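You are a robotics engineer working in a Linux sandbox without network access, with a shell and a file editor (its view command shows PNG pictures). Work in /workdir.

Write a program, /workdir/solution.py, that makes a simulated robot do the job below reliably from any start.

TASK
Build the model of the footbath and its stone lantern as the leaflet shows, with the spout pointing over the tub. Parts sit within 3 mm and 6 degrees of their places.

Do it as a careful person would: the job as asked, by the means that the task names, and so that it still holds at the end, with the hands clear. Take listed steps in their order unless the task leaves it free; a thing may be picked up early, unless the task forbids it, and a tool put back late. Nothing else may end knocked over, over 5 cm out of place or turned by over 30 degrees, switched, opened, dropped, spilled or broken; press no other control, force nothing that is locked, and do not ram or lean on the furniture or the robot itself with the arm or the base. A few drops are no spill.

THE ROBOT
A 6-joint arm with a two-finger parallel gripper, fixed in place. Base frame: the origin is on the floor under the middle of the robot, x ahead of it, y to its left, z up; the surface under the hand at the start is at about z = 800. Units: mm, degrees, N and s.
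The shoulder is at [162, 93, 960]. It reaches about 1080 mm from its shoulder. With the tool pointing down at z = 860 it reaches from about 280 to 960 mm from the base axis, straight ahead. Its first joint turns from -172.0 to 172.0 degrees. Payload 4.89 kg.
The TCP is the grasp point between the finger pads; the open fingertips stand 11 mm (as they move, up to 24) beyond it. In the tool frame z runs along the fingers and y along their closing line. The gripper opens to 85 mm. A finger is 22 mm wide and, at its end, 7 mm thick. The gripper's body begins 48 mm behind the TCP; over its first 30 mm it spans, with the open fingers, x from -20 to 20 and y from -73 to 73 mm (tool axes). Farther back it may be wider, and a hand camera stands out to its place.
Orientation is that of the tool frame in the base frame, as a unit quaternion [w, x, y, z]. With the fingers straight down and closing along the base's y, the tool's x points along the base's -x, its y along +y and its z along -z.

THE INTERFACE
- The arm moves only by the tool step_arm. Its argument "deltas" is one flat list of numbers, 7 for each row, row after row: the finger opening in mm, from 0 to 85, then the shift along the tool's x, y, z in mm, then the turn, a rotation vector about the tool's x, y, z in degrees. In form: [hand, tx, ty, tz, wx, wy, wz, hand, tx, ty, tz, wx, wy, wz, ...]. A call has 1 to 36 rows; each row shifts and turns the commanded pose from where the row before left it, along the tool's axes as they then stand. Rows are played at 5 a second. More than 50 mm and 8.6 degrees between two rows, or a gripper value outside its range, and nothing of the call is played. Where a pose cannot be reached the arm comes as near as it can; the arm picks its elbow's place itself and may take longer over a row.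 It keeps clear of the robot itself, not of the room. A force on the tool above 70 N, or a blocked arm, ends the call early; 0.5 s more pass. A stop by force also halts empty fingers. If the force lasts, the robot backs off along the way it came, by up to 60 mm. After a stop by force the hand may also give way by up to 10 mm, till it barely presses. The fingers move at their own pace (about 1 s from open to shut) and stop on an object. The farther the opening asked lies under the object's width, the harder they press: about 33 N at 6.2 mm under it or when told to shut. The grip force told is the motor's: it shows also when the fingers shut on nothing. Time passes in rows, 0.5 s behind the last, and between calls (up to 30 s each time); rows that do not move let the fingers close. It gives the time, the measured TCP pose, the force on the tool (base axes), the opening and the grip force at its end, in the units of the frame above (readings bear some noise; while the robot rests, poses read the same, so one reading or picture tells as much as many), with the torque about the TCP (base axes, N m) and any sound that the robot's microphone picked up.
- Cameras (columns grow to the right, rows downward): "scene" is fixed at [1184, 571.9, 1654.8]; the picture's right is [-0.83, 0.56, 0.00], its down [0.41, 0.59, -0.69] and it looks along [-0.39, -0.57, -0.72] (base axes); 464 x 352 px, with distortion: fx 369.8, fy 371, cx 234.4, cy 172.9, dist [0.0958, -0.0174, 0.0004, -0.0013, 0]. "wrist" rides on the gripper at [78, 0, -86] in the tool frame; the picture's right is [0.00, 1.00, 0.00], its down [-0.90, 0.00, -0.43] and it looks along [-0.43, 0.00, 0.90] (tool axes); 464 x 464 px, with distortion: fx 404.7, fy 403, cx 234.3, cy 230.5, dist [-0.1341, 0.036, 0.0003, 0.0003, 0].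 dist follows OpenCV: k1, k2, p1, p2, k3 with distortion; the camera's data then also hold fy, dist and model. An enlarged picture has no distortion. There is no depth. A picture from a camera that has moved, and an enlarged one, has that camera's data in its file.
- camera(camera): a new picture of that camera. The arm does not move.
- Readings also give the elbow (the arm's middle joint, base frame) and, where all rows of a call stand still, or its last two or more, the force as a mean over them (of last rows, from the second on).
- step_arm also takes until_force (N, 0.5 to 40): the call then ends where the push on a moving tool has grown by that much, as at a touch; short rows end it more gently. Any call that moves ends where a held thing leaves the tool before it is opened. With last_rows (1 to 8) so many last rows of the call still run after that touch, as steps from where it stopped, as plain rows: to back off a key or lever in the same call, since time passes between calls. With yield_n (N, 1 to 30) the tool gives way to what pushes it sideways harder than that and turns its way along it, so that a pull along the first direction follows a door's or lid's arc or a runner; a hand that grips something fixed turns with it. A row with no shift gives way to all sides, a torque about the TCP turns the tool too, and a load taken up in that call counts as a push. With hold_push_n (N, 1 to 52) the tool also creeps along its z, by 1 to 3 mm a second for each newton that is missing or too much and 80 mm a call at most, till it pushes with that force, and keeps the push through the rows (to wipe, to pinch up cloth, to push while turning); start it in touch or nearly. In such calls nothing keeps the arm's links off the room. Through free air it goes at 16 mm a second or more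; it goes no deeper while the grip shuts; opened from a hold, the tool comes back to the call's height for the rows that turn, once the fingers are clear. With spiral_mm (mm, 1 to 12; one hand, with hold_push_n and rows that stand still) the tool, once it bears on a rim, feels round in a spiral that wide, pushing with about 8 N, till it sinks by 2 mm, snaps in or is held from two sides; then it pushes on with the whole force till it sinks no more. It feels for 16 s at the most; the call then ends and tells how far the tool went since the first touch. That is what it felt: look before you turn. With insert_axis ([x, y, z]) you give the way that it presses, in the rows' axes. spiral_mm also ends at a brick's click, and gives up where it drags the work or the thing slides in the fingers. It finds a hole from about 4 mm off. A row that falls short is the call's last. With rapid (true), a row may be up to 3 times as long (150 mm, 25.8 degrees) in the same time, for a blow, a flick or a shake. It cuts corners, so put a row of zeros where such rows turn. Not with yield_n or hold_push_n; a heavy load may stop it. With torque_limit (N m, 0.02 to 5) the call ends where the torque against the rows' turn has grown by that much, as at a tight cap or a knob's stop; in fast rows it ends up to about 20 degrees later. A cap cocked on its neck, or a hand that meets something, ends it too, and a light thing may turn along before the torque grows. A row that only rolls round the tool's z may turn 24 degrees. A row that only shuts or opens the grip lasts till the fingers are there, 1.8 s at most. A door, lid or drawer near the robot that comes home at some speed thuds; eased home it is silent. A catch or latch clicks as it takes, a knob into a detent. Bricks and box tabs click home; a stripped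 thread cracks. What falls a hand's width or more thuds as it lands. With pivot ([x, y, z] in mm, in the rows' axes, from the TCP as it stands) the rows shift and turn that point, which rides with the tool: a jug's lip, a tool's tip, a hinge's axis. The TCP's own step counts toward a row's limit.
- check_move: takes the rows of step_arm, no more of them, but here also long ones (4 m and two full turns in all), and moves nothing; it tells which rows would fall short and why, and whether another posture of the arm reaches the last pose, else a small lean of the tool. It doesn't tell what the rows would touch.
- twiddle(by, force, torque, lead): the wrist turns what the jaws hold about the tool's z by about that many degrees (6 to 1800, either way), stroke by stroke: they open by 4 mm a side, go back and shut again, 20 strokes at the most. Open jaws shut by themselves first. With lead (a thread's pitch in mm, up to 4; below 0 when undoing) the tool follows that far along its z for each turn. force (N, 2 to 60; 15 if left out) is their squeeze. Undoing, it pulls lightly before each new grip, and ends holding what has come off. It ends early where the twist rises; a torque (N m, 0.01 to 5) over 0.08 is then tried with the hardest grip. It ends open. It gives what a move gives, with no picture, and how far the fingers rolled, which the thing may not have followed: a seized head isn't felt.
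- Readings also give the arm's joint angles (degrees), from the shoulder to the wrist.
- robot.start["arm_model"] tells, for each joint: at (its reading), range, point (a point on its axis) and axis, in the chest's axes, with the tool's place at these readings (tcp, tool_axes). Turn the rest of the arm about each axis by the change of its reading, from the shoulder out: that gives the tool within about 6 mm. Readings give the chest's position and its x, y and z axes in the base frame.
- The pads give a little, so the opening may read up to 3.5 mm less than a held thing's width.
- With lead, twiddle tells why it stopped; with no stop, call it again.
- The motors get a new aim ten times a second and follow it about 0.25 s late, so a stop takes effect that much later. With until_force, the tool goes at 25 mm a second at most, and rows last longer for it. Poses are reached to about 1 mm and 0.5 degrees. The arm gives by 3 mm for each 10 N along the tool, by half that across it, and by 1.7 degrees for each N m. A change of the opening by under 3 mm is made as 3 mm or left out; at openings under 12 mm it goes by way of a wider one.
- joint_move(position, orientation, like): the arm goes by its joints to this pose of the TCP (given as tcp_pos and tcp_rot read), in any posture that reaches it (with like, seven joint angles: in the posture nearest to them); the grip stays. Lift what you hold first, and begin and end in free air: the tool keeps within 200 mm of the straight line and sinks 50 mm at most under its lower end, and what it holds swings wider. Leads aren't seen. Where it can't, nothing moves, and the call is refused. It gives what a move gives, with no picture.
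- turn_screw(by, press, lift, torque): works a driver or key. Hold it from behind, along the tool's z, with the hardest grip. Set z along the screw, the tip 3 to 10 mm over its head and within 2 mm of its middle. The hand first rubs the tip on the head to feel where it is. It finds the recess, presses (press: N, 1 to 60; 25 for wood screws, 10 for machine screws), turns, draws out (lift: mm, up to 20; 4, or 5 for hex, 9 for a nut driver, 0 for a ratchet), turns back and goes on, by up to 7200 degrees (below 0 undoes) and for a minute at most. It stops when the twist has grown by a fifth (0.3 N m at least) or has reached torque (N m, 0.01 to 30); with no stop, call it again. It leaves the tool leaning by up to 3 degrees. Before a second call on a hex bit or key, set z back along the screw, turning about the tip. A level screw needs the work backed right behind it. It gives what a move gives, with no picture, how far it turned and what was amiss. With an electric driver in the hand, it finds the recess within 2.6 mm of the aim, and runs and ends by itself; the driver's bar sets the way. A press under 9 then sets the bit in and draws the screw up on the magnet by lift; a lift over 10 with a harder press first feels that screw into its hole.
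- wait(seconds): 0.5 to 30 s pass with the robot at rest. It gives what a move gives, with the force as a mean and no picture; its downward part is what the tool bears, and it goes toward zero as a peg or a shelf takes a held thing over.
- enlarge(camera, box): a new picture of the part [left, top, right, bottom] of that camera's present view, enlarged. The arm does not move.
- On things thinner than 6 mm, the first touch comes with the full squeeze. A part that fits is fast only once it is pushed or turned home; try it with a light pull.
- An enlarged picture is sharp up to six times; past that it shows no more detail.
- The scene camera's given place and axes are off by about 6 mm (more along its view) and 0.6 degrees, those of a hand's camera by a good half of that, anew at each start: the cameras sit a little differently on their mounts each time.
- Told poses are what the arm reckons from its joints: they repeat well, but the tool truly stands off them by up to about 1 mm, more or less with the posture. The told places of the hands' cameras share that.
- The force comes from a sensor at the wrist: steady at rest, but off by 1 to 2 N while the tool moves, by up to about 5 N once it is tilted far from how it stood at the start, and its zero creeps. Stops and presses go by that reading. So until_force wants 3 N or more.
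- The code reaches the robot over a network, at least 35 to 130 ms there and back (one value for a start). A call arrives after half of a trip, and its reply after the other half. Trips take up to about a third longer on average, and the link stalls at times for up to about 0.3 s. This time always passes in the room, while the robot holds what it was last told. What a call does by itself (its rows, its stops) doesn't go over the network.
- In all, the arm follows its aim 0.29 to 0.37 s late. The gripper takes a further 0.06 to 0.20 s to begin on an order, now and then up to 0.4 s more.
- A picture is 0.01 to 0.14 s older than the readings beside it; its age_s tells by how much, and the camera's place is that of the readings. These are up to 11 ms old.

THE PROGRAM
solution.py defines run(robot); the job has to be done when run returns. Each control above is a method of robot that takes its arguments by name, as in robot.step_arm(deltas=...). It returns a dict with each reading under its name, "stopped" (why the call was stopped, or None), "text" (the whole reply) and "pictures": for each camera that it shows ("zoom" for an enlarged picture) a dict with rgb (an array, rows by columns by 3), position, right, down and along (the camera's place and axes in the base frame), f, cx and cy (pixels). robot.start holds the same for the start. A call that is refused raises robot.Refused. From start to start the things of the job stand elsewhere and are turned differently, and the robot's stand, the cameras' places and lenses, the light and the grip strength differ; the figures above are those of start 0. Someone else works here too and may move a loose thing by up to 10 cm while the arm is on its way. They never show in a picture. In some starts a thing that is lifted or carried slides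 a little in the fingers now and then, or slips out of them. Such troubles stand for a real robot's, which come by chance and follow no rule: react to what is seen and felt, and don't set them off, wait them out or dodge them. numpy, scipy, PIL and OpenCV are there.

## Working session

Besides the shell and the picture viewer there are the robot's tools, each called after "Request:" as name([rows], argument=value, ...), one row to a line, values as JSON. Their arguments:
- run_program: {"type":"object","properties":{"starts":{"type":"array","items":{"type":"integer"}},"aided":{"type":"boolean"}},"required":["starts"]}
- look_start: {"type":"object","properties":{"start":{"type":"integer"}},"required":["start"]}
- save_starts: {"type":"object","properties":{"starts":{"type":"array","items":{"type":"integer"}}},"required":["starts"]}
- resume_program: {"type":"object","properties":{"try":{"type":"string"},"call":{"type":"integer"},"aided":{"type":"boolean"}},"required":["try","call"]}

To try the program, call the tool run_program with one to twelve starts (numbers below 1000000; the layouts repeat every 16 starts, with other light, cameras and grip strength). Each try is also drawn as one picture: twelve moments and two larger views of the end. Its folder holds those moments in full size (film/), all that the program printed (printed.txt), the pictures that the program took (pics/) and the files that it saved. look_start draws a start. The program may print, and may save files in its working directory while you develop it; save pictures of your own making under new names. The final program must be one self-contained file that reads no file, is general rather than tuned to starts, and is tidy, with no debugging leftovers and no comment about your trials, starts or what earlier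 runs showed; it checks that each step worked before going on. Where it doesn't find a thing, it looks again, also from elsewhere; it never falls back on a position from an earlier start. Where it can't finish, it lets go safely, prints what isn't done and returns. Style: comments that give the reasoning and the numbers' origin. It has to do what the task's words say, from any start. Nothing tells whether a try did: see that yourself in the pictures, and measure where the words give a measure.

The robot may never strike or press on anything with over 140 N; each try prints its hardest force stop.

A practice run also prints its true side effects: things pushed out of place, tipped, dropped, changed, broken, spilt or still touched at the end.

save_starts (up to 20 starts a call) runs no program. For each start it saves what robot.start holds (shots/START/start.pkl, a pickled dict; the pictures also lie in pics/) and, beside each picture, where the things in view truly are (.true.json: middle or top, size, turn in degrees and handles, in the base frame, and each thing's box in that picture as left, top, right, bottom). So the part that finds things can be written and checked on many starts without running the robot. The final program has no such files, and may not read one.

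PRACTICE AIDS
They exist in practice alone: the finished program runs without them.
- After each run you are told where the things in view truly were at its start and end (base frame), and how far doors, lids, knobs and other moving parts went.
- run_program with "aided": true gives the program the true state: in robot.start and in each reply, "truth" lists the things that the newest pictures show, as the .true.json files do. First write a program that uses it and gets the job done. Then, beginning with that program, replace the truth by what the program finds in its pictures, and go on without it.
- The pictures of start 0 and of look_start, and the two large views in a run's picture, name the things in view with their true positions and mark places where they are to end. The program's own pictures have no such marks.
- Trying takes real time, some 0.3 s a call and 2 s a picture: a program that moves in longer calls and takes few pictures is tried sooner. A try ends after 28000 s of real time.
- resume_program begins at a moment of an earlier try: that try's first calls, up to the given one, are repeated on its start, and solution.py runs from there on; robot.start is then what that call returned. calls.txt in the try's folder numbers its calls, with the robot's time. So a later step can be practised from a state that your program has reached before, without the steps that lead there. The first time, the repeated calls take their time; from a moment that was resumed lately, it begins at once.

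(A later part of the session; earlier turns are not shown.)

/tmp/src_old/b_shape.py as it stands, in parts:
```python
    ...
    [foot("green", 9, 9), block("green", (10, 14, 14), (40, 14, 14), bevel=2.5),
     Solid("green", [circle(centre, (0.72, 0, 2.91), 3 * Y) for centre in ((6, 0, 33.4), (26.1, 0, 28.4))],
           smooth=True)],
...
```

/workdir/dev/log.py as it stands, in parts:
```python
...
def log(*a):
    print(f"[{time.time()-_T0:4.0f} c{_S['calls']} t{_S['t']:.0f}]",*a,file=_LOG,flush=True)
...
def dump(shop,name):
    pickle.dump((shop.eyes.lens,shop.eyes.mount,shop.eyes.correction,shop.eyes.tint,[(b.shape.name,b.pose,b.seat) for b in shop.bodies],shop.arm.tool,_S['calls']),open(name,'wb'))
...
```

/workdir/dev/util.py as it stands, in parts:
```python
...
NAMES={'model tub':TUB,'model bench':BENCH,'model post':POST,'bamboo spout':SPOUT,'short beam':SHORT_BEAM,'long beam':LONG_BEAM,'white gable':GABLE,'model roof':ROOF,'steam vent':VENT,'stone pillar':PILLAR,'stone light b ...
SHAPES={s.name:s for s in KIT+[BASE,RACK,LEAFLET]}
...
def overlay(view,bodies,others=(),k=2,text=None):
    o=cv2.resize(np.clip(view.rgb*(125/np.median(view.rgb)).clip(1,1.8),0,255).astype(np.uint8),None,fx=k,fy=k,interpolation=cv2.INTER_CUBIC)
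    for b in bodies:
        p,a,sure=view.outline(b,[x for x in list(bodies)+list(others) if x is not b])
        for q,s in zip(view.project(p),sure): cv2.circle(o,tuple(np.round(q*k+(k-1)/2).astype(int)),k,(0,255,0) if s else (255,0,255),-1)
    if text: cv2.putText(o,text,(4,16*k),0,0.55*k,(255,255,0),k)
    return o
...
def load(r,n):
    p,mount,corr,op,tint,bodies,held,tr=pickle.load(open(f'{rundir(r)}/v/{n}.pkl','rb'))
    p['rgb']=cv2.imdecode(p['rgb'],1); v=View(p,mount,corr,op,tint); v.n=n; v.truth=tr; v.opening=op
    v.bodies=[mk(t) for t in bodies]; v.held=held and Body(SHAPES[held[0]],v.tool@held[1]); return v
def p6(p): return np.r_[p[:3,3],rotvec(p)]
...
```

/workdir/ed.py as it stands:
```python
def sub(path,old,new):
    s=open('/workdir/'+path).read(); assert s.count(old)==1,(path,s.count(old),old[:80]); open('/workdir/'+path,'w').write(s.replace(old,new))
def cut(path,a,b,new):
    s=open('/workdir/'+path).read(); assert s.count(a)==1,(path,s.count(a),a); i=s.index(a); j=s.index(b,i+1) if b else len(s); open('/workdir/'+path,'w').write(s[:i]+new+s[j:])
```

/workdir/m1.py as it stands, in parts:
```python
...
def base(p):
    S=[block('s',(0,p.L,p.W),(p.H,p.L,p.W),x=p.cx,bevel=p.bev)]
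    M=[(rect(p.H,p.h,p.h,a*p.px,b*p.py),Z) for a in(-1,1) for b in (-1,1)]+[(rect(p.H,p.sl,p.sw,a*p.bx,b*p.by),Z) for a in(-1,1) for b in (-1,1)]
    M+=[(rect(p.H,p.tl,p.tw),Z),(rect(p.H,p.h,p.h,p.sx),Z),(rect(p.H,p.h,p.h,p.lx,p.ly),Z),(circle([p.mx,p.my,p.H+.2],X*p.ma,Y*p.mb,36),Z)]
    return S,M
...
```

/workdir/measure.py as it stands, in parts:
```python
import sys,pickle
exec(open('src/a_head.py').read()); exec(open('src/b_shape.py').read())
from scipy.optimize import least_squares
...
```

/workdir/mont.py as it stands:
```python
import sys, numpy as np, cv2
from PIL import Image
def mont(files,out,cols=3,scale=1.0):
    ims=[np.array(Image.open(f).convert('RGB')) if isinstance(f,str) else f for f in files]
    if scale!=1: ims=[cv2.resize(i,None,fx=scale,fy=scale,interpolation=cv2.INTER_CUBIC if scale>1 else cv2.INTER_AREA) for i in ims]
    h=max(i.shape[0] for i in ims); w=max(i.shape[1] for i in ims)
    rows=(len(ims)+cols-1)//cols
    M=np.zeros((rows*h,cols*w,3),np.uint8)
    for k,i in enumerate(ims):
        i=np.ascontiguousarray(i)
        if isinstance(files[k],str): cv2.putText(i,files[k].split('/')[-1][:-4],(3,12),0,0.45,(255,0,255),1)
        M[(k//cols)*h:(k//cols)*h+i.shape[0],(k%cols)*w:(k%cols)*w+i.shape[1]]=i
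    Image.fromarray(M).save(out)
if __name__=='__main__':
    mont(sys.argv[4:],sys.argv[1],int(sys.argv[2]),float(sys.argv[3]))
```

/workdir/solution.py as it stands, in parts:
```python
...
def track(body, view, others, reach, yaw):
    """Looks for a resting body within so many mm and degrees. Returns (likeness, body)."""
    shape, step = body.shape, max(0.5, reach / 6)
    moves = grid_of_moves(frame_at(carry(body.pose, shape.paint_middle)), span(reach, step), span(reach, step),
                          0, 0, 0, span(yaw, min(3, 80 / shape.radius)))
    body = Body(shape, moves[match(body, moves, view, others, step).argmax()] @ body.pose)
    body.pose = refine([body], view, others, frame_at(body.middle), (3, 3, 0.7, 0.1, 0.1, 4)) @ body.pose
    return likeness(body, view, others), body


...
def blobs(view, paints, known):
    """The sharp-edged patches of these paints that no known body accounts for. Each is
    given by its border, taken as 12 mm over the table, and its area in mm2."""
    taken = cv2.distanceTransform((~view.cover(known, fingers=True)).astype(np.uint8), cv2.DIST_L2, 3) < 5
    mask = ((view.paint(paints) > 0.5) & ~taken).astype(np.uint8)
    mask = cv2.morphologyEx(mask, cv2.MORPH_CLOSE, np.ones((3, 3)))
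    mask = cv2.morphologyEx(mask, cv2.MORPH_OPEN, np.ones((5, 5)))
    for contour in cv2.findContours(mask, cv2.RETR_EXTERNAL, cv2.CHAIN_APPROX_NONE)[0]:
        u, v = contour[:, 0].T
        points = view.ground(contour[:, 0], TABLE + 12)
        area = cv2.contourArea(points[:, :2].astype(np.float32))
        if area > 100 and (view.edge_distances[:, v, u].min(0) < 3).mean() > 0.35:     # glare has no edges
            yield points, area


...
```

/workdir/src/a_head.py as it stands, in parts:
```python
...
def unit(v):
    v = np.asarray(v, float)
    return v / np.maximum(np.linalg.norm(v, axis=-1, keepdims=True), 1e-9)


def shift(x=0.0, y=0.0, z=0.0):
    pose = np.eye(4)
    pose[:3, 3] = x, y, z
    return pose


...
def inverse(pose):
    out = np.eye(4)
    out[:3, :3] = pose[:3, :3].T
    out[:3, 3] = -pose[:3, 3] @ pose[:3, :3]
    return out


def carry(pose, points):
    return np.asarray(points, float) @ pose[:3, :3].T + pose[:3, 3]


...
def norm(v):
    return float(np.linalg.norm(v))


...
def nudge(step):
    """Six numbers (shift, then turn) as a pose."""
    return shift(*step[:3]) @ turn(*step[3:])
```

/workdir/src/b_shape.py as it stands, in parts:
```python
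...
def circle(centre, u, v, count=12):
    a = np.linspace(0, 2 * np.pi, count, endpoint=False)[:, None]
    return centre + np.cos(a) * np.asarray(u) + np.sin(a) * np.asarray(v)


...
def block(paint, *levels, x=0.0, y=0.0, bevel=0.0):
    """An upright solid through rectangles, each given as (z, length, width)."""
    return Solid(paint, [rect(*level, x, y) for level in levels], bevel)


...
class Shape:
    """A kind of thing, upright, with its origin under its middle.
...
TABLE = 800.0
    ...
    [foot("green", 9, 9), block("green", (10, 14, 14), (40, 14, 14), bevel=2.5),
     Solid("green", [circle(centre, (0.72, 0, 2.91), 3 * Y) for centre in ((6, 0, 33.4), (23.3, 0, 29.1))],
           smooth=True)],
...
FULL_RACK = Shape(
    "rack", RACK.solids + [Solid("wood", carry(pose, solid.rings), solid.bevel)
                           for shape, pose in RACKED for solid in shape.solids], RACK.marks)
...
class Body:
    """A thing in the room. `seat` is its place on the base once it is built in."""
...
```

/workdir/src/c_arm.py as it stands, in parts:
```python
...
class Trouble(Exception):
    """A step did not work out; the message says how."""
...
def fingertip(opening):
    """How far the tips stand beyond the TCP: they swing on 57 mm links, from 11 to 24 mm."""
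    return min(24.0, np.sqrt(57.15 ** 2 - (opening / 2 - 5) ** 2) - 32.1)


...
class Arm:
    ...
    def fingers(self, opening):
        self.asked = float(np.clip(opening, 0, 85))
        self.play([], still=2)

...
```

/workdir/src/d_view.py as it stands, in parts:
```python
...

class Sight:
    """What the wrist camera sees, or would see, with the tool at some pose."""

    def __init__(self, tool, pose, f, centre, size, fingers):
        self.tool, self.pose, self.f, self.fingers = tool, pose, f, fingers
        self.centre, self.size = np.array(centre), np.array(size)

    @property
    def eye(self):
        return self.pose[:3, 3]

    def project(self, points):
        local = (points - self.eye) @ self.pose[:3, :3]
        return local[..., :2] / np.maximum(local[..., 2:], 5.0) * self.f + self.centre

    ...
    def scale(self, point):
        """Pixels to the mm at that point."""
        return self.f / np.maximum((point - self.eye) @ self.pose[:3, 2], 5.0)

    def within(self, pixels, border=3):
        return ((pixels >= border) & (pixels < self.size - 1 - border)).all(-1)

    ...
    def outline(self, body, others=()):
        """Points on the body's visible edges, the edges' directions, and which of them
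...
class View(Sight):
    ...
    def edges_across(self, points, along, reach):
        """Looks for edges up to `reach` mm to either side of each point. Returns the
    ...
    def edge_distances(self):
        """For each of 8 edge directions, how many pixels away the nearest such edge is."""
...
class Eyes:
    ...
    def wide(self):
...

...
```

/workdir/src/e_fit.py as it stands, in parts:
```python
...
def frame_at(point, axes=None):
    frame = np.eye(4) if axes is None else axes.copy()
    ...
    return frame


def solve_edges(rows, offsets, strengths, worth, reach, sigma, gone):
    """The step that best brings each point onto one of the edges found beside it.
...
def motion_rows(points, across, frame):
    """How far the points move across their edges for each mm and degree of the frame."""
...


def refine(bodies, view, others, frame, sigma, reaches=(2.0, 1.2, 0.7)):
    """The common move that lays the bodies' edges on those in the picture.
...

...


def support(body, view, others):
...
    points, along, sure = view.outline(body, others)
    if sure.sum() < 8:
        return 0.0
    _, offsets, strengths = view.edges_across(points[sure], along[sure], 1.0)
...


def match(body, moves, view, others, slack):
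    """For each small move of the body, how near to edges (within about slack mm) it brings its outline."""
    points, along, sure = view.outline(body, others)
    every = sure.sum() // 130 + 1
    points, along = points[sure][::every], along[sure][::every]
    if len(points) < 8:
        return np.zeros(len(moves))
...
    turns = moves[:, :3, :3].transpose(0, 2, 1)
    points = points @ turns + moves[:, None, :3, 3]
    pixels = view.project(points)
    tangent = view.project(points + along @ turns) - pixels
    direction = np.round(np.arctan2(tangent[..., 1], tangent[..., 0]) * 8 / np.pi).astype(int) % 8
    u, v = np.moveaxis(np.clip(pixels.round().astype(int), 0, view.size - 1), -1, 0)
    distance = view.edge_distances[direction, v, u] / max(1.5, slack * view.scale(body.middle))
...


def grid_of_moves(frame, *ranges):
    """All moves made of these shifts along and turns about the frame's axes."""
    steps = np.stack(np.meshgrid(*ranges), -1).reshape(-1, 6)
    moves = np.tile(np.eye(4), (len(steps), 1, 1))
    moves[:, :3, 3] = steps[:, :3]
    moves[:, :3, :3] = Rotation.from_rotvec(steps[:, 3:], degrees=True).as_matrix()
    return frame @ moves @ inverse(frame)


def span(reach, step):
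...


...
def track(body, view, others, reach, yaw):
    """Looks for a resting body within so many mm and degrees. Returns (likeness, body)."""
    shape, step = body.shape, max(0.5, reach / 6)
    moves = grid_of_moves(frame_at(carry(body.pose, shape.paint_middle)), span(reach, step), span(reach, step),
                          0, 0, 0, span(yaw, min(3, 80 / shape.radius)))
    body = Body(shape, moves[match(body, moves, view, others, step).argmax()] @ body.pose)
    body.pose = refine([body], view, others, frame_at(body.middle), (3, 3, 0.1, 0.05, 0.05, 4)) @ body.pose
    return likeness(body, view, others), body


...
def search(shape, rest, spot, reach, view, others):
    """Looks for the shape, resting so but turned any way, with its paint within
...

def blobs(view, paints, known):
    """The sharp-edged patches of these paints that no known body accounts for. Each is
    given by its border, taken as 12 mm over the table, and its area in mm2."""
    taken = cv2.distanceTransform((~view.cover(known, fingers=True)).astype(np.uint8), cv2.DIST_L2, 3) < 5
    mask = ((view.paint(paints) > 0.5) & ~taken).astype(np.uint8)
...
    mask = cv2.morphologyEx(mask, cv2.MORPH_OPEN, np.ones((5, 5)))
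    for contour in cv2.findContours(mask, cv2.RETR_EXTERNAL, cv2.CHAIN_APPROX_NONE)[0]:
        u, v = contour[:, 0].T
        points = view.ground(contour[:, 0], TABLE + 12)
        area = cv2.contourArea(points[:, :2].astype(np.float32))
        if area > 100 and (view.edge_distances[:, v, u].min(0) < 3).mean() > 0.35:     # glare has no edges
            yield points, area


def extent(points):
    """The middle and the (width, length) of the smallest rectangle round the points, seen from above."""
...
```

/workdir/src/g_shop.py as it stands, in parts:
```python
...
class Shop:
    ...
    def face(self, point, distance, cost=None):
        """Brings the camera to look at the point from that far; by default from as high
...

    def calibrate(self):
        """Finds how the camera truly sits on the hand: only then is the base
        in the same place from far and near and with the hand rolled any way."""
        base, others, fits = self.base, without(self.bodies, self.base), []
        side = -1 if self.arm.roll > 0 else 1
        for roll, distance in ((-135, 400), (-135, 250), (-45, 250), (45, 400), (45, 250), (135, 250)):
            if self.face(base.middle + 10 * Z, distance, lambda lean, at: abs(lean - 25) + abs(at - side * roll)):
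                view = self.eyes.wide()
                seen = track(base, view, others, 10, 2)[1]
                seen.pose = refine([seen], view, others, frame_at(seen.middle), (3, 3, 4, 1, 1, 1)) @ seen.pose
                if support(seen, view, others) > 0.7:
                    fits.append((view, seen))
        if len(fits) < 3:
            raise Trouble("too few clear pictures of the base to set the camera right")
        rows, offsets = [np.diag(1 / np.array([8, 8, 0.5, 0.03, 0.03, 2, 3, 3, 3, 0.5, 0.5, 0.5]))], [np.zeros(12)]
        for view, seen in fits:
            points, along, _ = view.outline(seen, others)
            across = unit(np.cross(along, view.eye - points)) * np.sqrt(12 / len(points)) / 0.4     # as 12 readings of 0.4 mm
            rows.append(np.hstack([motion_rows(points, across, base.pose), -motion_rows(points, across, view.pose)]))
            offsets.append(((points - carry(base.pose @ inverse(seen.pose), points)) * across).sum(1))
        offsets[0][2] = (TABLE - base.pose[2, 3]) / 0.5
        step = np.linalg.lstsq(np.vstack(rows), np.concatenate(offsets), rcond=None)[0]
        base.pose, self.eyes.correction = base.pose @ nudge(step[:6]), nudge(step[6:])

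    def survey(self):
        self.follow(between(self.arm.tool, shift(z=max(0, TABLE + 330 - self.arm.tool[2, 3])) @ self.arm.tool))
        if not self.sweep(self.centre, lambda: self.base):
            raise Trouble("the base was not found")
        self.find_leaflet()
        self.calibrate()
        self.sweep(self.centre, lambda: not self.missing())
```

View /workdir/view/a.png

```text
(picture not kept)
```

```bash
cd /workdir && export OMP_NUM_THREADS=1 OPENBLAS_NUM_THREADS=1 && cat > e1.py <<'EOF'
from ed import *
sub('src/b_shape.py','(26.1, 0, 28.4)','(23.3, 0, 29.1)')
cut('src/e_fit.py','def support(','def grid_of_moves','''def edge_shares(points, along, view):
    """Each point's share in the outline's two main directions, so that
    a beam's ends count for as much as its long sides."""
    tangent = unit(view.project(points + along) - view.project(points))
    shares = (tangent @ np.linalg.eigh(tangent.T @ tangent)[1]) ** 2 + 0.003
    return shares / shares.sum(0)


def support(body, view, others):
    """How much of the body's sure edges the picture shows where they should be, from 0 to 1."""
    points, along, sure = view.outline(body, others)
    if sure.sum() < 8:
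        return 0.0
    _, offsets, strengths = view.edges_across(points[sure], along[sure], 1.0)
    slack = np.hypot(0.5, 0.9 / view.scale(body.middle))
    found = (np.minimum(1, 1.5 * strengths) * np.exp(-(offsets / slack) ** 4)).max(1)
    return float(np.sort(found @ edge_shares(points[sure], along[sure], view)) @ (0.7, 0.3))


def match(body, moves, view, others, slack):
    """For each small move of the body, how near to edges (within about slack mm) it brings its outline."""
    points, along, sure = view.outline(body, others)
    every = sure.sum() // 130 + 1
    points, along = points[sure][::every], along[sure][::every]
    if len(points) < 8:
        return np.zeros(len(moves))
    shares = edge_shares(points, along, view).mean(1)
    turns = moves[:, :3, :3].transpose(0, 2, 1)
    points = points @ turns + moves[:, None, :3, 3]
    pixels = view.project(points)
    tangent = view.project(points + along @ turns) - pixels
    direction = np.round(np.arctan2(tangent[..., 1], tangent[..., 0]) * 8 / np.pi).astype(int) % 8
    u, v = np.moveaxis(np.clip(pixels.round().astype(int), 0, view.size - 1), -1, 0)
    distance = view.edge_distances[direction, v, u] / max(1.5, slack * view.scale(body.middle))
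    return (view.within(pixels) / (1 + distance ** 2)) @ shares


''')
sub('src/e_fit.py','(3, 3, 0.7, 0.1, 0.1, 4)','(3, 3, 0.1, 0.05, 0.05, 4)')
sub('src/e_fit.py','''    mask = cv2.morphologyEx(mask, cv2.MORPH_CLOSE, np.ones((3, 3)))
''','''    mask = ndimage.binary_fill_holes(cv2.morphologyEx(mask, cv2.MORPH_CLOSE, np.ones((5, 5)))).astype(np.uint8)
''')
EOF
python3 e1.py; cat > t11.py <<'EOF'
exec(open('dev/util.py').read())
import re,collections
res=collections.defaultdict(list)
for r in sorted(glob.glob('runs/020_*')):
  r=r[5:]; txt=open(f'runs/{r}/log.txt').read()
  for n,name,x,y,reach,old in re.findall(r'search v(\d+) ([a-z ]+) \[ *(\S+) +(\S+?) *\] (\d+) -> (\S+)',txt):
    if float(old)<.3 or int(n)>125: continue
    v=load(r,int(n)); sh=SHAPES[name] if name!='rack' else FULL_RACK
    if name=='base': continue
    s,b=search(sh,shift(z=TABLE),np.array([float(x),float(y),812]),float(reach),v,v.bodies)
    res[name].append(f'{s:.2f}'+(f'({r[9:]}:{n} was {old})' if s<.68 else ''))
for k,v in res.items(): print(k,*v)
for n in (10,119):
  v=load('020_start13',n); print([(extent(p)[1].round(),round(a)) for p,a in blobs(v,{'red'},v.bodies)])
print('slips')
for r,n in (('12',57),('12',58),('5',60),('5',61),('17',39),('17',40)):
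    v=load('020_start'+r,n); mv=grid_of_moves(frame_at(v.held.middle),0,0,np.arange(1,-8,-.5),0,0,0)
    print(r,n,v.held.shape.name,(match(v.held,mv,v,v.bodies,.4)*100).astype(int),[int(100*support(Body(v.held.shape,m@v.held.pose),v,v.bodies)) for m in mv])
EOF
python3 t11.py
```

```text
long beam 0.42(12:11 was 0.47) 0.97 0.96 0.94 0.99 0.98 0.83 0.89 0.91 0.97 0.94 1.00 1.00 0.89 0.95 0.92 0.95 0.94 0.92
tub 0.99 0.99 0.98 0.99 0.98 0.98
light box 0.99 0.99 0.34(14:15 was 0.40) 0.95 1.00 0.96 0.95
stone hat 0.31(12:13 was 0.30) 0.98 0.97 0.99 0.94 0.95 0.35(5:13 was 0.33) 0.36(5:16 was 0.36) 0.96
bench 0.99 0.99 0.50(13:11 was 0.67) 0.58(13:12 was 0.55) 0.80 0.96 0.96 0.95 0.40(17:12 was 0.40) 0.47(17:13 was 0.48) 0.93 0.98 0.96 0.97 0.97 0.98
short beam 1.00 1.00 0.27(13:15 was 0.34) 0.29(14:11 was 0.35) 0.20(14:12 was 0.32) 0.96 1.00 1.00 1.00 0.94 1.00 0.26(5:11 was 0.31) 0.25(5:15 was 0.30) 1.00 0.89
roof 0.87 0.94 0.86 0.86 0.79 0.71
rack 0.66(12:23 was 0.69) 0.68(13:14 was 0.69) 0.71 0.68(17:30 was 0.68) 0.69 0.62(5:14 was 0.62)
stone pillar 0.98 0.95 0.36(14:15 was 0.34) 0.98 0.97 0.40(2:14 was 0.39) 0.34(2:15 was 0.36) 0.95 0.98
steam vent 0.49(12:26 was 0.51) 1.00 0.58(13:18 was 0.59) 1.00 0.39(14:15 was 0.40) 1.00 1.00 0.45(2:14 was 0.37) 0.99 0.38(5:16 was 0.38) 0.39(5:18 was 0.38) 0.55(5:28 was 0.57) 0.99
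spout 0.95 0.93 0.96 0.91 0.74 0.88
[(array([ 17., 112.]), 1676), (array([24., 72.]), 1342), (array([ 16., 113.]), 1710), (array([14., 24.]), 239)]
[(array([17., 37.]), 556), (array([ 16., 113.]), 1676), (array([20., 71.]), 1136)]
slips
12 57 bench [28 29 31 33 38 39 45 53 69 85 81 70 63 54 49 42 45 45] [32, 37, 39, 39, 40, 46, 45, 51, 77, 90, 94, 75, 58, 53, 44, 38, 44, 49]
12 58 bench [26 27 29 33 37 40 44 53 71 79 83 72 65 60 56 52 48 51] [35, 36, 38, 40, 40, 41, 41, 60, 83, 91, 95, 72, 65, 59, 56, 56, 48, 50]
5 60 post [34 38 43 44 41 33 33 31 30 35 34 30 27 24 20 18 16 16] [43, 44, 51, 52, 49, 39, 38, 35, 37, 40, 39, 37, 36, 33, 26, 23, 26, 29]
5 61 post [38 48 55 51 42 39 39 39 46 53 48 46 38 33 33 29 27 25] [54, 63, 70, 68, 60, 52, 48, 52, 63, 64, 62, 62, 56, 48, 48, 54, 47, 38]
17 39 spout [16 16 18 18 21 26 34 41 41 36 42 47 48 41 36 35 35 38] [17, 19, 19, 22, 21, 17, 22, 32, 36, 40, 43, 43, 46, 38, 33, 30, 31, 32]
17 40 spout [50 55 49 46 46 48 55 63 77 75 80 80 77 76 72 71 69 65] [59, 62, 61, 44, 42, 46, 57, 77, 93, 96, 91, 93, 81, 73, 73, 71, 73, 70]
```

```bash
cd /workdir && export OMP_NUM_THREADS=1 OPENBLAS_NUM_THREADS=1 && cat > t11.py <<'EOF'
exec(open('dev/util.py').read())
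ims=[]
for r,n0,ns in (('5',60,(60,61,62,66)),('12',57,(57,58))):
  v0=load('020_start'+r,n0); h=inverse(v0.tool)@v0.held.pose
  for n in ns:
    v=load('020_start'+r,n); b=Body(v.held.shape,v.tool@h); fr=v.tool@shift(z=10); t=time.time()
    mv=grid_of_moves(fr,span(4,.5),0,np.arange(-2,8,.5),0,span(8,1),0)
    sc=match(b,mv,v,v.bodies,.5); m=mv[sc.argmax()]; b.pose=m@b.pose
    m2=refine([b],v,v.bodies,fr,(1,.5,1,.2,1,.4),(1.2,.7)); b.pose=m2@b.pose
    tr=min([t for t in v.truth if NAMES.get(t['name']) is b.shape],key=lambda t:norm(t['centre']-b.middle))
    print(r,n,sc.max(),p6(inverse(fr)@m@fr),p6(inverse(fr)@m2@m@fr),support(b,v,v.bodies),tr['centre']-b.middle,tr['tilt'],time.time()-t, v.tool[:3,0])
    ims.append(overlay(v,[b],v.bodies,k=2)[100:900,300:630])
mont(ims[:4],'view/a.png',4,0.8)
EOF
python3 t11.py
```

```text
5 60 0.5183211965334406 [ 4.  0. -1. -0. -3.  0.] [ 4.34  0.38 -1.39 -0.22 -3.71  0.03] 0.7263862578825029 [-2.66 -3.91 -3.27] 0 0.08564066886901855 [0.7  0.71 0.  ]
5 61 0.5647972033985086 [ 3.5  0.  -0.5  0.  -3.  -0. ] [ 4.03  0.36 -0.98 -0.34 -3.38  0.02] 0.6972462004340947 [-2.5  -3.33 -2.86] 0 0.06557369232177734 [0.7  0.71 0.  ]
5 62 0.5689355900188651 [-2.5  0.   4.  -0.   1.   0. ] [-2.21  0.96  3.23 -0.04  0.9   0.04] 0.9560268692674113 [0.49 0.06 1.27] 1 0.06446719169616699 [0.7  0.71 0.01]
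5 66 0.5538132720987013 [ 3.5 -0.  -1.   0.  -4.  -0. ] [ 3.42  0.8  -0.83 -0.12 -4.19  0.05] 0.7078892988657025 [-2.57 -2.48 -3.03] 1 0.0647273063659668 [0.7  0.71 0.01]
12 57 0.9106086246066343 [ 0.   0.   3.5  0.   2.  -0. ] [-0.16  0.06  3.8   0.01  2.49 -0.14] 0.9972048790066541 [ 0.83 -0.37  0.7 ] 0 0.061124324798583984 [-1.   -0.   -0.01]
12 58 0.9221213619749463 [-0.5  0.   4.5  0.   2.  -0. ] [-0.28  0.06  3.97 -0.    2.64 -0.09] 0.9944719757820867 [ 0.94 -0.04  1.22] 0 0.05996417999267578 [-1. -0.  0.]
```

View /workdir/view/a.png

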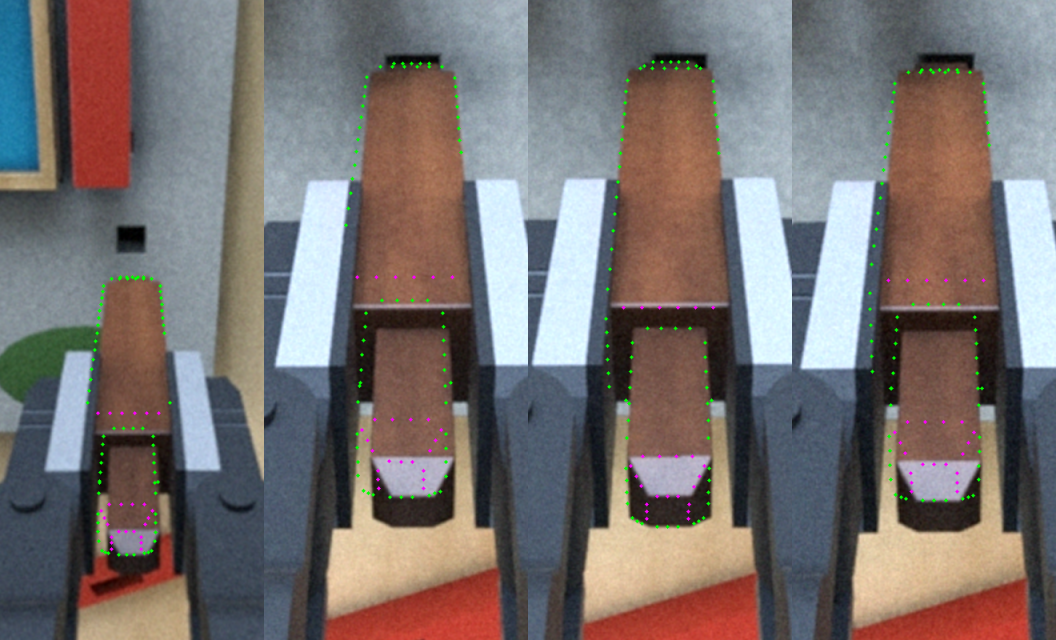

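```bash
cd /workdir && export OMP_NUM_THREADS=1 OPENBLAS_NUM_THREADS=1 && cat > t11.py <<'EOF'
exec(open('dev/util.py').read())
def pads(opening,p):
    y,tip=opening/2,fingertip(opening)
    return Shape('pads',[block('pad',(tip+p[0],2*p[2],p[4]-p[3]),(tip+p[1],2*p[2],p[4]-p[3]),y=s*(y+(p[3]+p[4])/2)) for s in (-1,1)])
ims=[]
for r,n in (('5',5),('12',6),('2',7),('17',8)):
    v=load('020_start'+r,n); v.pose=v.told@load('020_start'+r,25).pose; v.pose=v.told@inverse(load('020_start'+r,25).told)@load('020_start'+r,25).pose; v.fingers=[]; print(v.opening,fingertip(v.opening))
    b=Body(pads(v.opening,(-37.5,0,11,0,7.5)),v.tool)
    im=cv2.resize((255*(v.rgb/255.)**.7).astype(np.uint8),None,fx=5,fy=5,interpolation=cv2.INTER_CUBIC)
    p,a,s=v.outline(b,[])
    for q in v.project(p): cv2.circle(im,tuple(np.round(q*5+2).astype(int)),2,(255,0,255),-1)
    ims.append(im[1400:2320,0:700] if len(ims)%2==0 else im[1400:2320,-700:])
mont(ims,'view/a.png',4,0.55)
EOF
python3 t11.py
```

```text
85.1 10.982711149601528
85.3 10.895348585631915
85.1 10.982711149601528
85.1 10.982711149601528
```

View /workdir/view/a.png

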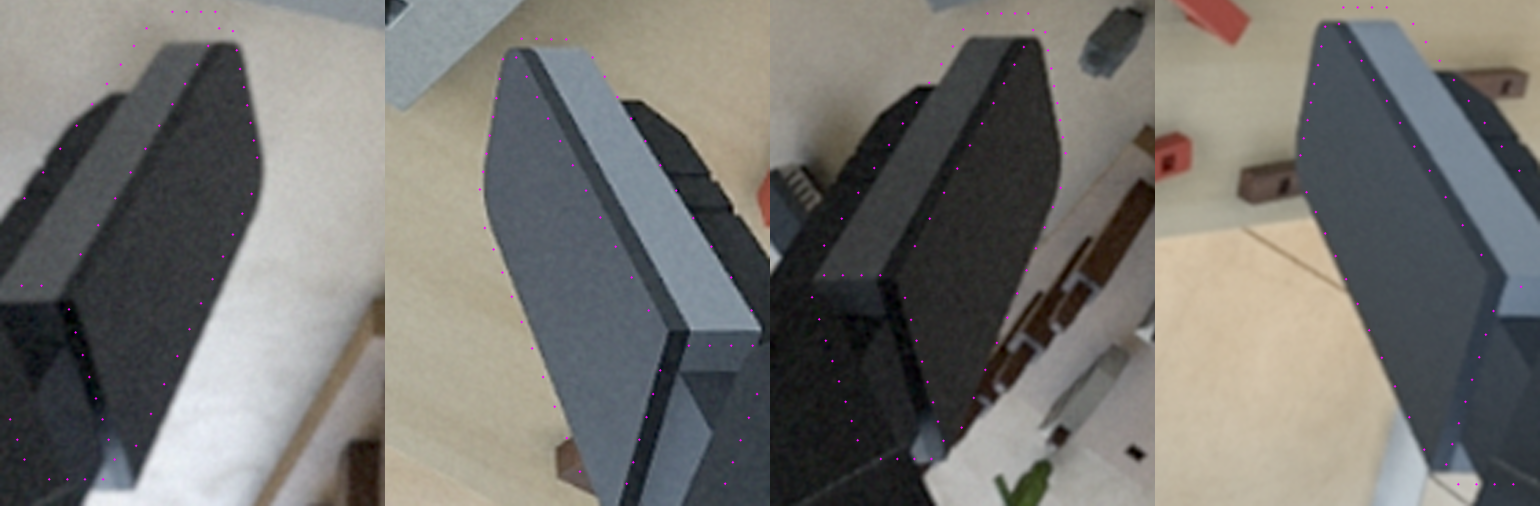

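```bash
cd /workdir && export OMP_NUM_THREADS=1 OPENBLAS_NUM_THREADS=1 && cat > e1.py <<'EOF'
from ed import *
cut('src/g_shop.py','    def calibrate(self):','    def survey','''    def calibrate(self):
        """Finds how the camera truly sits on the hand: only then are the pads seen where they
        are, and the base in the same place from far and near with the hand rolled any way."""
        side = -1 if self.arm.roll > 0 else 1
        views = [self.eyes.wide() for roll, distance in ((-135, 400), (-135, 250), (-45, 250), (45, 400), (45, 250), (135, 250))
                 if self.face(self.base.middle + 10 * Z, distance, lambda lean, at: abs(lean - 25) + abs(at - side * roll))]
        self.base.pose, self.eyes.correction = solve_mount(views, self.base, [self.leaflet], self.arm.opening)

''')
sub('src/e_fit.py','def blobs(','''def solve_mount(views, base, others, opening):
    """The base's pose and the correction of the camera's that best explain the pictures."""
    # What is known beforehand: the base lies flat on the table, the camera is off by about 3 mm and 0.4 degrees.
    rows = [np.diag(1 / np.array([8, 8, 0.5, 0.03, 0.03, 2, 3, 3, 4, 0.4, 0.4, 0.4]))]
    offsets = [rows[0][2] * (TABLE - base.pose[2, 3])]
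    clear = Counter()
    for view in views:
        view.fingers = view.fingers[2:]     # the pads must not count as hidden by themselves
        # A picture counts as 12 readings: of 0.5 mm on the base, which shares the arm's error, and 0.3 on the pads.
        for body, reach, error in ((base, 10, 0.5), (Body(pads(opening), view.tool), 8, 0.3)):
            frame = frame_at(body.middle, view.pose)
            moves = grid_of_moves(frame, span(reach, 1.2), span(reach, 1.2), span(10, 2), 0, 0, 0)
            seen = Body(body.shape, moves[match(body, moves, view, others, 1.0).argmax()] @ body.pose)
            seen.pose = refine([seen], view, others, frame, (3, 3, 4, 1, 1, 1)) @ seen.pose
            if support(seen, view, others) > 0.55:
                points, along, _ = view.outline(seen, others)
                across = unit(np.cross(along, view.eye - points)) * np.sqrt(12 / len(points)) / error
                rows.append(np.hstack([motion_rows(points, across, base.pose) * (body is base),
                                       -motion_rows(points, across, view.pose)]))
                offsets.append(((points - carry(body.pose @ inverse(seen.pose), points)) * across).sum(1))
                clear[body.shape.name] += 1
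    if clear["base"] < 3:
        raise Trouble("too few clear pictures of the base to set the camera right")
    step = np.linalg.lstsq(np.vstack(rows), np.concatenate(offsets), rcond=None)[0]
    return base.pose @ nudge(step[:6]), nudge(step[6:])


def blobs(''')
sub('src/d_view.py','class Sight:','''def pads(opening):
    """The two pads: 22 x 37.5 mm, with 1.9 mm of dark rubber on a bright plate of 5.6."""
    y, tip = opening / 2, fingertip(opening)
    plates = [("pad", [(x, side * (y + out), tip - back) for out, back in ((1.9, 0), (7.5, 0), (7.5, 37.5), (1.9, 37.5))], X)
              for side in (-1, 1) for x in (11.05,)]
    return Shape("pads", [block("pad", (tip - 37.5, 22, 7.5), (tip, 22, 7.5), y=side * (y + 3.75)) for side in (-1, 1)], plates)


class Sight:''')
EOF
python3 e1.py; cat > t11.py <<'EOF'
exec(open('dev/util.py').read())
import re
_s=support
def support(b,v,o):
    r=_s(b,v,o); S.append(r); return r
for r in sorted(glob.glob('runs/020_*'))+['runs/014_start1']:
    r=r[5:]; txt=open(f'runs/{r}/log.txt').read()
    vs=[load(r,n) for n in range(1,14)]; vs=[v for v in vs if len(v.bodies)==2 and np.allclose(v.pose,v.told)]; S=[]
    t=time.time(); bp,c=solve_mount(vs,vs[0].bodies[0],vs[0].bodies[1:],vs[0].opening); w=load(r,25)
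    print(r,len(vs),p6(inverse(w.told)@w.pose),'->',p6(c),bp[:3,3],np.array(S),'%.1f'%(time.time()-t))
    out=[]
    for n,name in re.findall(r'refine v(\d+) (tub|spout|bench|post|short beam)',txt)[::2][:5]:
        v=load(r,int(n)); v.pose=v.told@c; b=v.held; h=inverse(v.tool)@b.pose; h[1,3]=0; b.pose=v.tool@h
        m=refine([b],v,v.bodies,v.tool@shift(z=15),(2,2,.1,.2,.1,.4)); y=(inverse(v.tool)@m@v.tool)[1,3]
        v.fingers=v.fingers[2:]; p=Body(pads(v.opening),v.tool); m=refine([p],v,[b],v.tool,(2,2,2,.01,.01,.01))
        out.append(f'{name} y {y:.2f} pads {(inverse(v.tool)@m@v.tool)[:3,3]}')
    print('    ',*out)
EOF
python3 t11.py
```

```text
020_start12 6 [ 4.72  0.86  3.9  -0.18  0.21 -0.13] -> [ 4.59  0.05  4.52 -0.29  0.2   0.1 ] [674.24 -61.85 799.37] [0.98 0.8  1.   0.76 0.97 0.8  0.96 0.85 0.99 0.79 0.98 0.84] 0.7
     tub y -0.21 pads [-1.35 -0.48  1.49] spout y -0.19 pads [-4.78 -0.78  7.61] spout y 0.01 pads [-4.86 -0.77  7.68] spout y 0.00 pads [-4.86 -0.78  7.63] spout y 0.03 pads [-4.85 -0.77  7.47]
020_start13 6 [ 1.54  3.47 -1.45  0.12 -0.21  0.24] -> [ 0.12  2.22 -0.54 -0.06 -0.    0.47] [724.88 -60.59 799.03] [0.93 0.82 0.98 0.78 0.99 0.81 0.99 0.81 0.97 0.82 1.   0.81] 0.6
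     tub y 0.20 pads [-1.78  0.2   2.59] spout y 0.33 pads [-5.69  0.17  9.99]
020_start14 6 [-1.53 -1.92 -0.77 -0.03 -0.25  0.03] -> [-0.85 -2.26  0.67 -0.01 -0.36  0.03] [623.99 -63.5  799.66] [0.98 0.79 1.   0.78 0.93 0.78 0.99 0.82 0.99 0.8  0.98 0.86] 0.7
    
020_start17 6 [ 0.47  2.76 -0.28 -0.04 -0.21  0.15] -> [ 1.7   1.08  0.61 -0.26 -0.45  0.25] [675.77 -13.36 798.59] [0.92 0.78 0.98 0.7  0.98 0.76 0.98 0.79 0.98 0.78 0.98 0.75] 0.6
     tub y -0.05 pads [-0.39 -0.09  0.13] spout y -0.11 pads [-6.11 -0.23 10.09] spout y -0.41 pads [-6.11 -0.22 10.16] spout y -0.52 pads [-6.1  -0.23 10.18] bench y -0.54 pads [-0.82 -0.08  0.41]
020_start2 6 [-1.06  0.13 -7.12 -0.24 -0.1  -0.17] -> [-0.09 -2.05 -5.4  -0.47 -0.33  0.22] [625.48 -63.2  797.98] [0.98 0.77 1.   0.77 0.91 0.82 0.99 0.78 0.95 0.79 0.98 0.8 ] 0.6
     tub y 0.32 pads [-2.27 -0.08  3.08] tub y -0.34 pads [-2.23 -0.07  2.25] tub y -0.32 pads [-2.21 -0.08  2.3 ]
020_start5 6 [ 0.77  1.68 -2.07  0.02 -0.11  0.1 ] -> [-0.25 -1.75 -0.27 -0.48 -0.02  0.55] [ 521.22 -503.23  798.25] [0.88 0.75 0.93 0.75 0.97 0.78 0.95 0.79 0.99 0.77 0.91 0.76] 0.6
     tub y -0.07 pads [-2.38  0.04  2.95] spout y -0.08 pads [-6.16  0.02 10.13] spout y 0.11 pads [-6.39  0.02 10.45] bench y 0.09 pads [-0.88  0.03  0.3 ] bench y 0.03 pads [-0.86  0.07  0.32]
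014_start1 6 [ 0.79 -1.46 -4.89 -0.24  0.41 -0.16] -> [ 2.18 -1.49 -3.83 -0.19  0.12  0.09] [674.06 -12.44 799.04] [0.95 0.78 0.99 0.78 0.98 0.77 0.91 0.79 0.98 0.77 0.98 0.72] 0.6
     tub y 0.24 pads [-2.04  0.14  2.1 ] spout y 0.63 pads [-6.37  0.07  8.9 ] bench y 0.95 pads [-1.06  0.11 -0.54] bench y -0.85 pads [-1.01  0.12 -0.48] post y 0.30 pads [-6.42  0.1   8.75]
```

```bash
cd /workdir && export OMP_NUM_THREADS=1 OPENBLAS_NUM_THREADS=1 && cat > t13.py <<'EOF'
exec(open('dev/util.py').read())
import re
def P(opening,g):
    y,tip=opening/2,fingertip(opening); a,b,c,w,t0,t1=g
    pl=[("pad",[(w+.05,s*(y+o),tip+k) for o,k in ((b,t0),(c,t0),(c,t1),(b,t1))],X) for s in (-1,1)]
    return Shape('pads',[block('pad',(tip+t1,2*w,c-a),(tip+t0,2*w,c-a),y=s*(y+(a+c)/2)) for s in (-1,1)],pl)
runs=[r[5:] for r in sorted(glob.glob('runs/020_*'))]+['014_start1']; V=[]
for i,r in enumerate(runs):
    txt=open(f'runs/{r}/log.txt').read(); w=load(r,25); c=inverse(w.told)@w.pose
    ns=[v.n for v in (load(r,n) for n in range(1,14)) if len(v.bodies)==2 and np.allclose(v.pose,v.told)][:3]
    d={}
    for n,name in re.findall(r'refine v(\d+) (tub|spout|bench|post|short beam)',txt): d.setdefault(name,[]).append(int(n))
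    for x in d.values(): ns+=[x[0]-1]+x[:2]
    for n in ns:
        v=load(r,n); v.pose=v.told@c; v.fingers=v.fingers[2:]; V.append((i,v))
g=np.array([0,1.5,6.3,11,0,-37.5]); M=[np.eye(4) for r in runs]; G=np.zeros((len(runs),6))
for i in range(len(runs)):
    v=[v for j,v in V if j==i][0]; mv=grid_of_moves(v.tool,span(3,.5),span(2,.5),span(3,.5),0,0,0); M[i]=inverse(v.tool)@mv[match(Body(P(v.opening,g),v.tool),mv,v,[],.5).argmax()]@v.tool; G[i]=p6(M[i])
for it,reach in enumerate((.8,.7,.6,.5,.5,.4,.4,.4)):
    R=[];O=[];S=[];I=[]
    for k,(i,v) in enumerate(V):
        b=Body(P(v.opening,g),v.tool@M[i]); p,al,su=v.outline(b,[v.held] if v.held else [])
        if len(p)<10: continue
        ac,off,st=v.edges_across(p,al,reach); l=carry(inverse(b.pose),p); a=ac@b.pose[:3,:3]; sy=np.sign(l[:,1]); yy=abs(l[:,1])-v.opening/2; zz=l[:,2]-fingertip(v.opening)
        r=np.zeros((len(p),6+6*len(runs)))
        for j in range(3): r[:,j]=(abs(yy-g[j])<.02)*sy*a[:,1]
        r[:,3]=(abs(abs(l[:,0])-g[3])<.1)*np.sign(l[:,0])*a[:,0]
        for j in (4,5): r[:,j]=(abs(zz-g[j])<.02)*a[:,2]
        r[:,6+6*i:12+6*i]=motion_rows(p,ac,b.pose); R.append(r);O.append(off);S.append(st);I.append(np.full(len(p),k))
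    R,O,S,I=map(np.concatenate,(R,O,S,I))
    sig=np.r_[np.full(6,3.),np.tile([.8,.8,1,.2,.2,.2],len(runs))]
    st=solve_edges(R,O,S,.2/.15**2,reach,sig,np.r_[np.zeros(6),G.ravel()])
    g=g+st[:6]; G+=st[6:].reshape(-1,6); M=[m@nudge(s) for m,s in zip(M,st[6:].reshape(-1,6))]
    print(g, np.median(np.abs(O[np.arange(len(O)),np.abs(O).argmin(1)])))
print(G)
for i,v in V[::2]:
    b=Body(P(v.opening,g),v.tool@M[i]); o=[v.held] if v.held else []; m=refine([b],v,o,b.pose,(2,2,.01,.01,.01,.01),(.7,.5)); print(i,round(v.opening),(inverse(b.pose)@m@b.pose)[:2,3],end=' | ')
EOF
python3 t13.py
```

```text
[ -0.49   0.99   5.99  10.81  -3.23 -40.06] 0.20563910219765646
[ -0.58   0.92   5.93  10.77  -4.12 -40.15] 0.12318529623017184
[ -0.57   0.9    5.91  10.79  -4.38 -39.95] 0.09841390077732107
[ -0.58   0.89   5.9   10.79  -4.45 -39.93] 0.09123380332829858
[ -0.58   0.89   5.9   10.8   -4.46 -39.93] 0.09045995102018288
[ -0.58   0.89   5.9   10.8   -4.5  -39.92] 0.08924051613170678
[ -0.58   0.89   5.9   10.8   -4.51 -39.92] 0.08792420122236404
[ -0.58   0.89   5.9   10.8   -4.51 -39.93] 0.08685365258221846
[[ 1.98  0.11  0.03  0.04  0.   -0.2 ]
 [ 1.38  1.36  2.52  0.07 -0.01  0.14]
 [ 2.33 -0.44 -0.35 -0.06  0.03  0.2 ]
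 [ 1.29 -0.83 -0.05  0.12 -0.12 -0.26]
 [ 0.91 -0.23 -0.6   0.   -0.07 -0.13]
 [ 0.37  1.15 -0.95  0.11 -0.06 -0.24]
 [ 2.33 -0.47 -0.6  -0.11 -0.15  0.21]]
0 85 [ 0.06 -0.01] | 0 85 [0.07 0.01] | 0 40 [-0.26 -0.06] | 0 22 [ 0.07 -0.54] | 0 14 [ 0.14 -0.04] | 0 70 [-0.4  -0.05] | 1 85 [ 0.   -0.01] | 1 85 [-0.    0.01] | 1 40 [-0.06  0.01] | 1 22 [ 2.09 -0.01] | 1 14 [0.13 0.01] | 2 85 [-0.    0.01] | 3 85 [0.03 0.02] | 3 85 [0.04 0.01] | 3 76 [-0.64  0.  ] | 3 22 [0.04 0.01] | 3 14 [ 0.03 -0.01] | 3 70 [-0.89 -0.  ] | 3 22 [-0.14 -0.11] | 3 14 [-0.06  0.01] | 3 16 [ 0.02 -0.01] | 4 85 [ 0.03 -0.03] | 4 85 [ 0.03 -0.02] | 4 40 [-0.68 -0.16] | 5 85 [0. 0.] | 5 85 [0.04 0.01] | 5 40 [-0.36  0.01] | 5 22 [ 0.11 -0.02] | 5 14 [0.22 0.  ] | 5 70 [-0.72 -0.01] | 5 21 [ 0.14 -0.07] | 5 14 [0.17 0.05] | 6 85 [ 0.06 -0.  ] | 6 48 [ 0.55 -0.03] | 6 40 [-0.45 -0.02] | 6 14 [ 0.01 -0.02] | 6 78 [0. 0.] | 6 70 [-0.85 -0.01] | 6 14 [-0.02 -0.  ] | 6 25 [-0.2  -0.59] | 6 16 [0.02 0.01] | 
```

```bash
cd /workdir && export OMP_NUM_THREADS=1 OPENBLAS_NUM_THREADS=1 && cat > t14.py <<'EOF'
exec(open('dev/util.py').read())
import re
_s=support
def support(b,v,o): return 0 if b.shape.name=='pads' else _s(b,v,o)
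out=[]
for r in sorted(glob.glob('runs/020_*')+glob.glob('runs/014_*')+glob.glob('runs/013_*')+glob.glob('runs/011_*')):
    r=r[5:]; txt=open(f'runs/{r}/log.txt').read(); N=len(glob.glob(f'runs/{r}/v/*'))
    if 'calib' not in txt: continue
    if r<'014': vs=[load(r,n) for n in range(N-4,N+1)]
    else: vs=[v for v in (load(r,n) for n in range(1,14)) if len(v.bodies)==2 and np.allclose(v.pose,v.told)]
    try: bp,c=solve_mount(vs,vs[0].bodies[0],vs[0].bodies[1:],vs[0].opening)
    except Trouble: continue
    out.append((r,[v.n for v in vs],c,bp)); print(r,p6(c),bp[2,3].round(1))
print(np.mean([p6(o[2]) for o in out],0),np.std([p6(o[2]) for o in out],0),np.mean([o[3][2,3] for o in out]))
pickle.dump(out,open('calibs.pkl','wb'))
EOF
python3 t14.py | tail -8; cat > e1.py <<'EOF'
from ed import *
cut('t13.py','runs=[r[5:]','g=np.array([0,1.5','''C=pickle.load(open('calibs.pkl','rb')); runs=[c[0] for c in C]; V=[]
for i,(r,ns,c,bp) in enumerate(C):
    for n in ns[:3]:
        v=load(r,n); v.pose=v.told@c; v.fingers=v.fingers[2:]; v.opening=85.1; V.append((i,v))
''')
sub('t13.py','np.full(6,3.)','.001,np.full(5,3.)')
cut('t13.py','print(G)',None,'''print(G.mean(0),G.std(0))
ims=[]
for i,v in V[::3][-4:]:
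    b=Body(P(v.opening,g),v.tool@M[i]); im=cv2.resize((255*(v.rgb/255.)**.6).astype(np.uint8),None,fx=5,fy=5,interpolation=cv2.INTER_CUBIC)
    for q in v.project(v.outline(b,[])[0]): cv2.circle(im,tuple(np.round(q*5+2).astype(int)),3,(255,0,255),-1)
    ims.append(im[1400:2320,0:700] if len(ims)%2==0 else im[1400:2320,-700:])
mont(ims,'view/a.png',4,0.45)
''')
EOF
python3 e1.py; python3 t13.py | tail -3
```

```text
014_start12 [ 4.69  0.92  3.91 -0.18  0.2  -0.06] 799.7
020_start12 [ 4.65  0.92  3.87 -0.17  0.22 -0.09] 799.7
020_start13 [ 1.51  3.53 -1.49  0.13 -0.19  0.18] 799.4
020_start14 [-1.52 -1.94 -0.74 -0.03 -0.24  0.01] 800.4
020_start17 [ 0.43  2.81 -0.35 -0.04 -0.2   0.09] 799.6
020_start2 [-1.12  0.24 -7.25 -0.23 -0.1  -0.13] 799.4
020_start5 [ 0.75  1.74 -2.1   0.03 -0.1   0.08] 799.6
[ 0.83  0.76 -0.47 -0.04  0.02  0.03] [2.21 2.2  3.27 0.16 0.19 0.12] 799.6281226482172
[  0.     1.52   6.6   10.92  -3.12 -39.19] 0.037179934375413067
[  0.     1.52   6.6   10.92  -3.13 -39.19] 0.03695259588916375
[ 0.51  0.16 -0.   -0.01 -0.02  0.01] [0.59 0.68 0.8  0.07 0.04 0.15]
```

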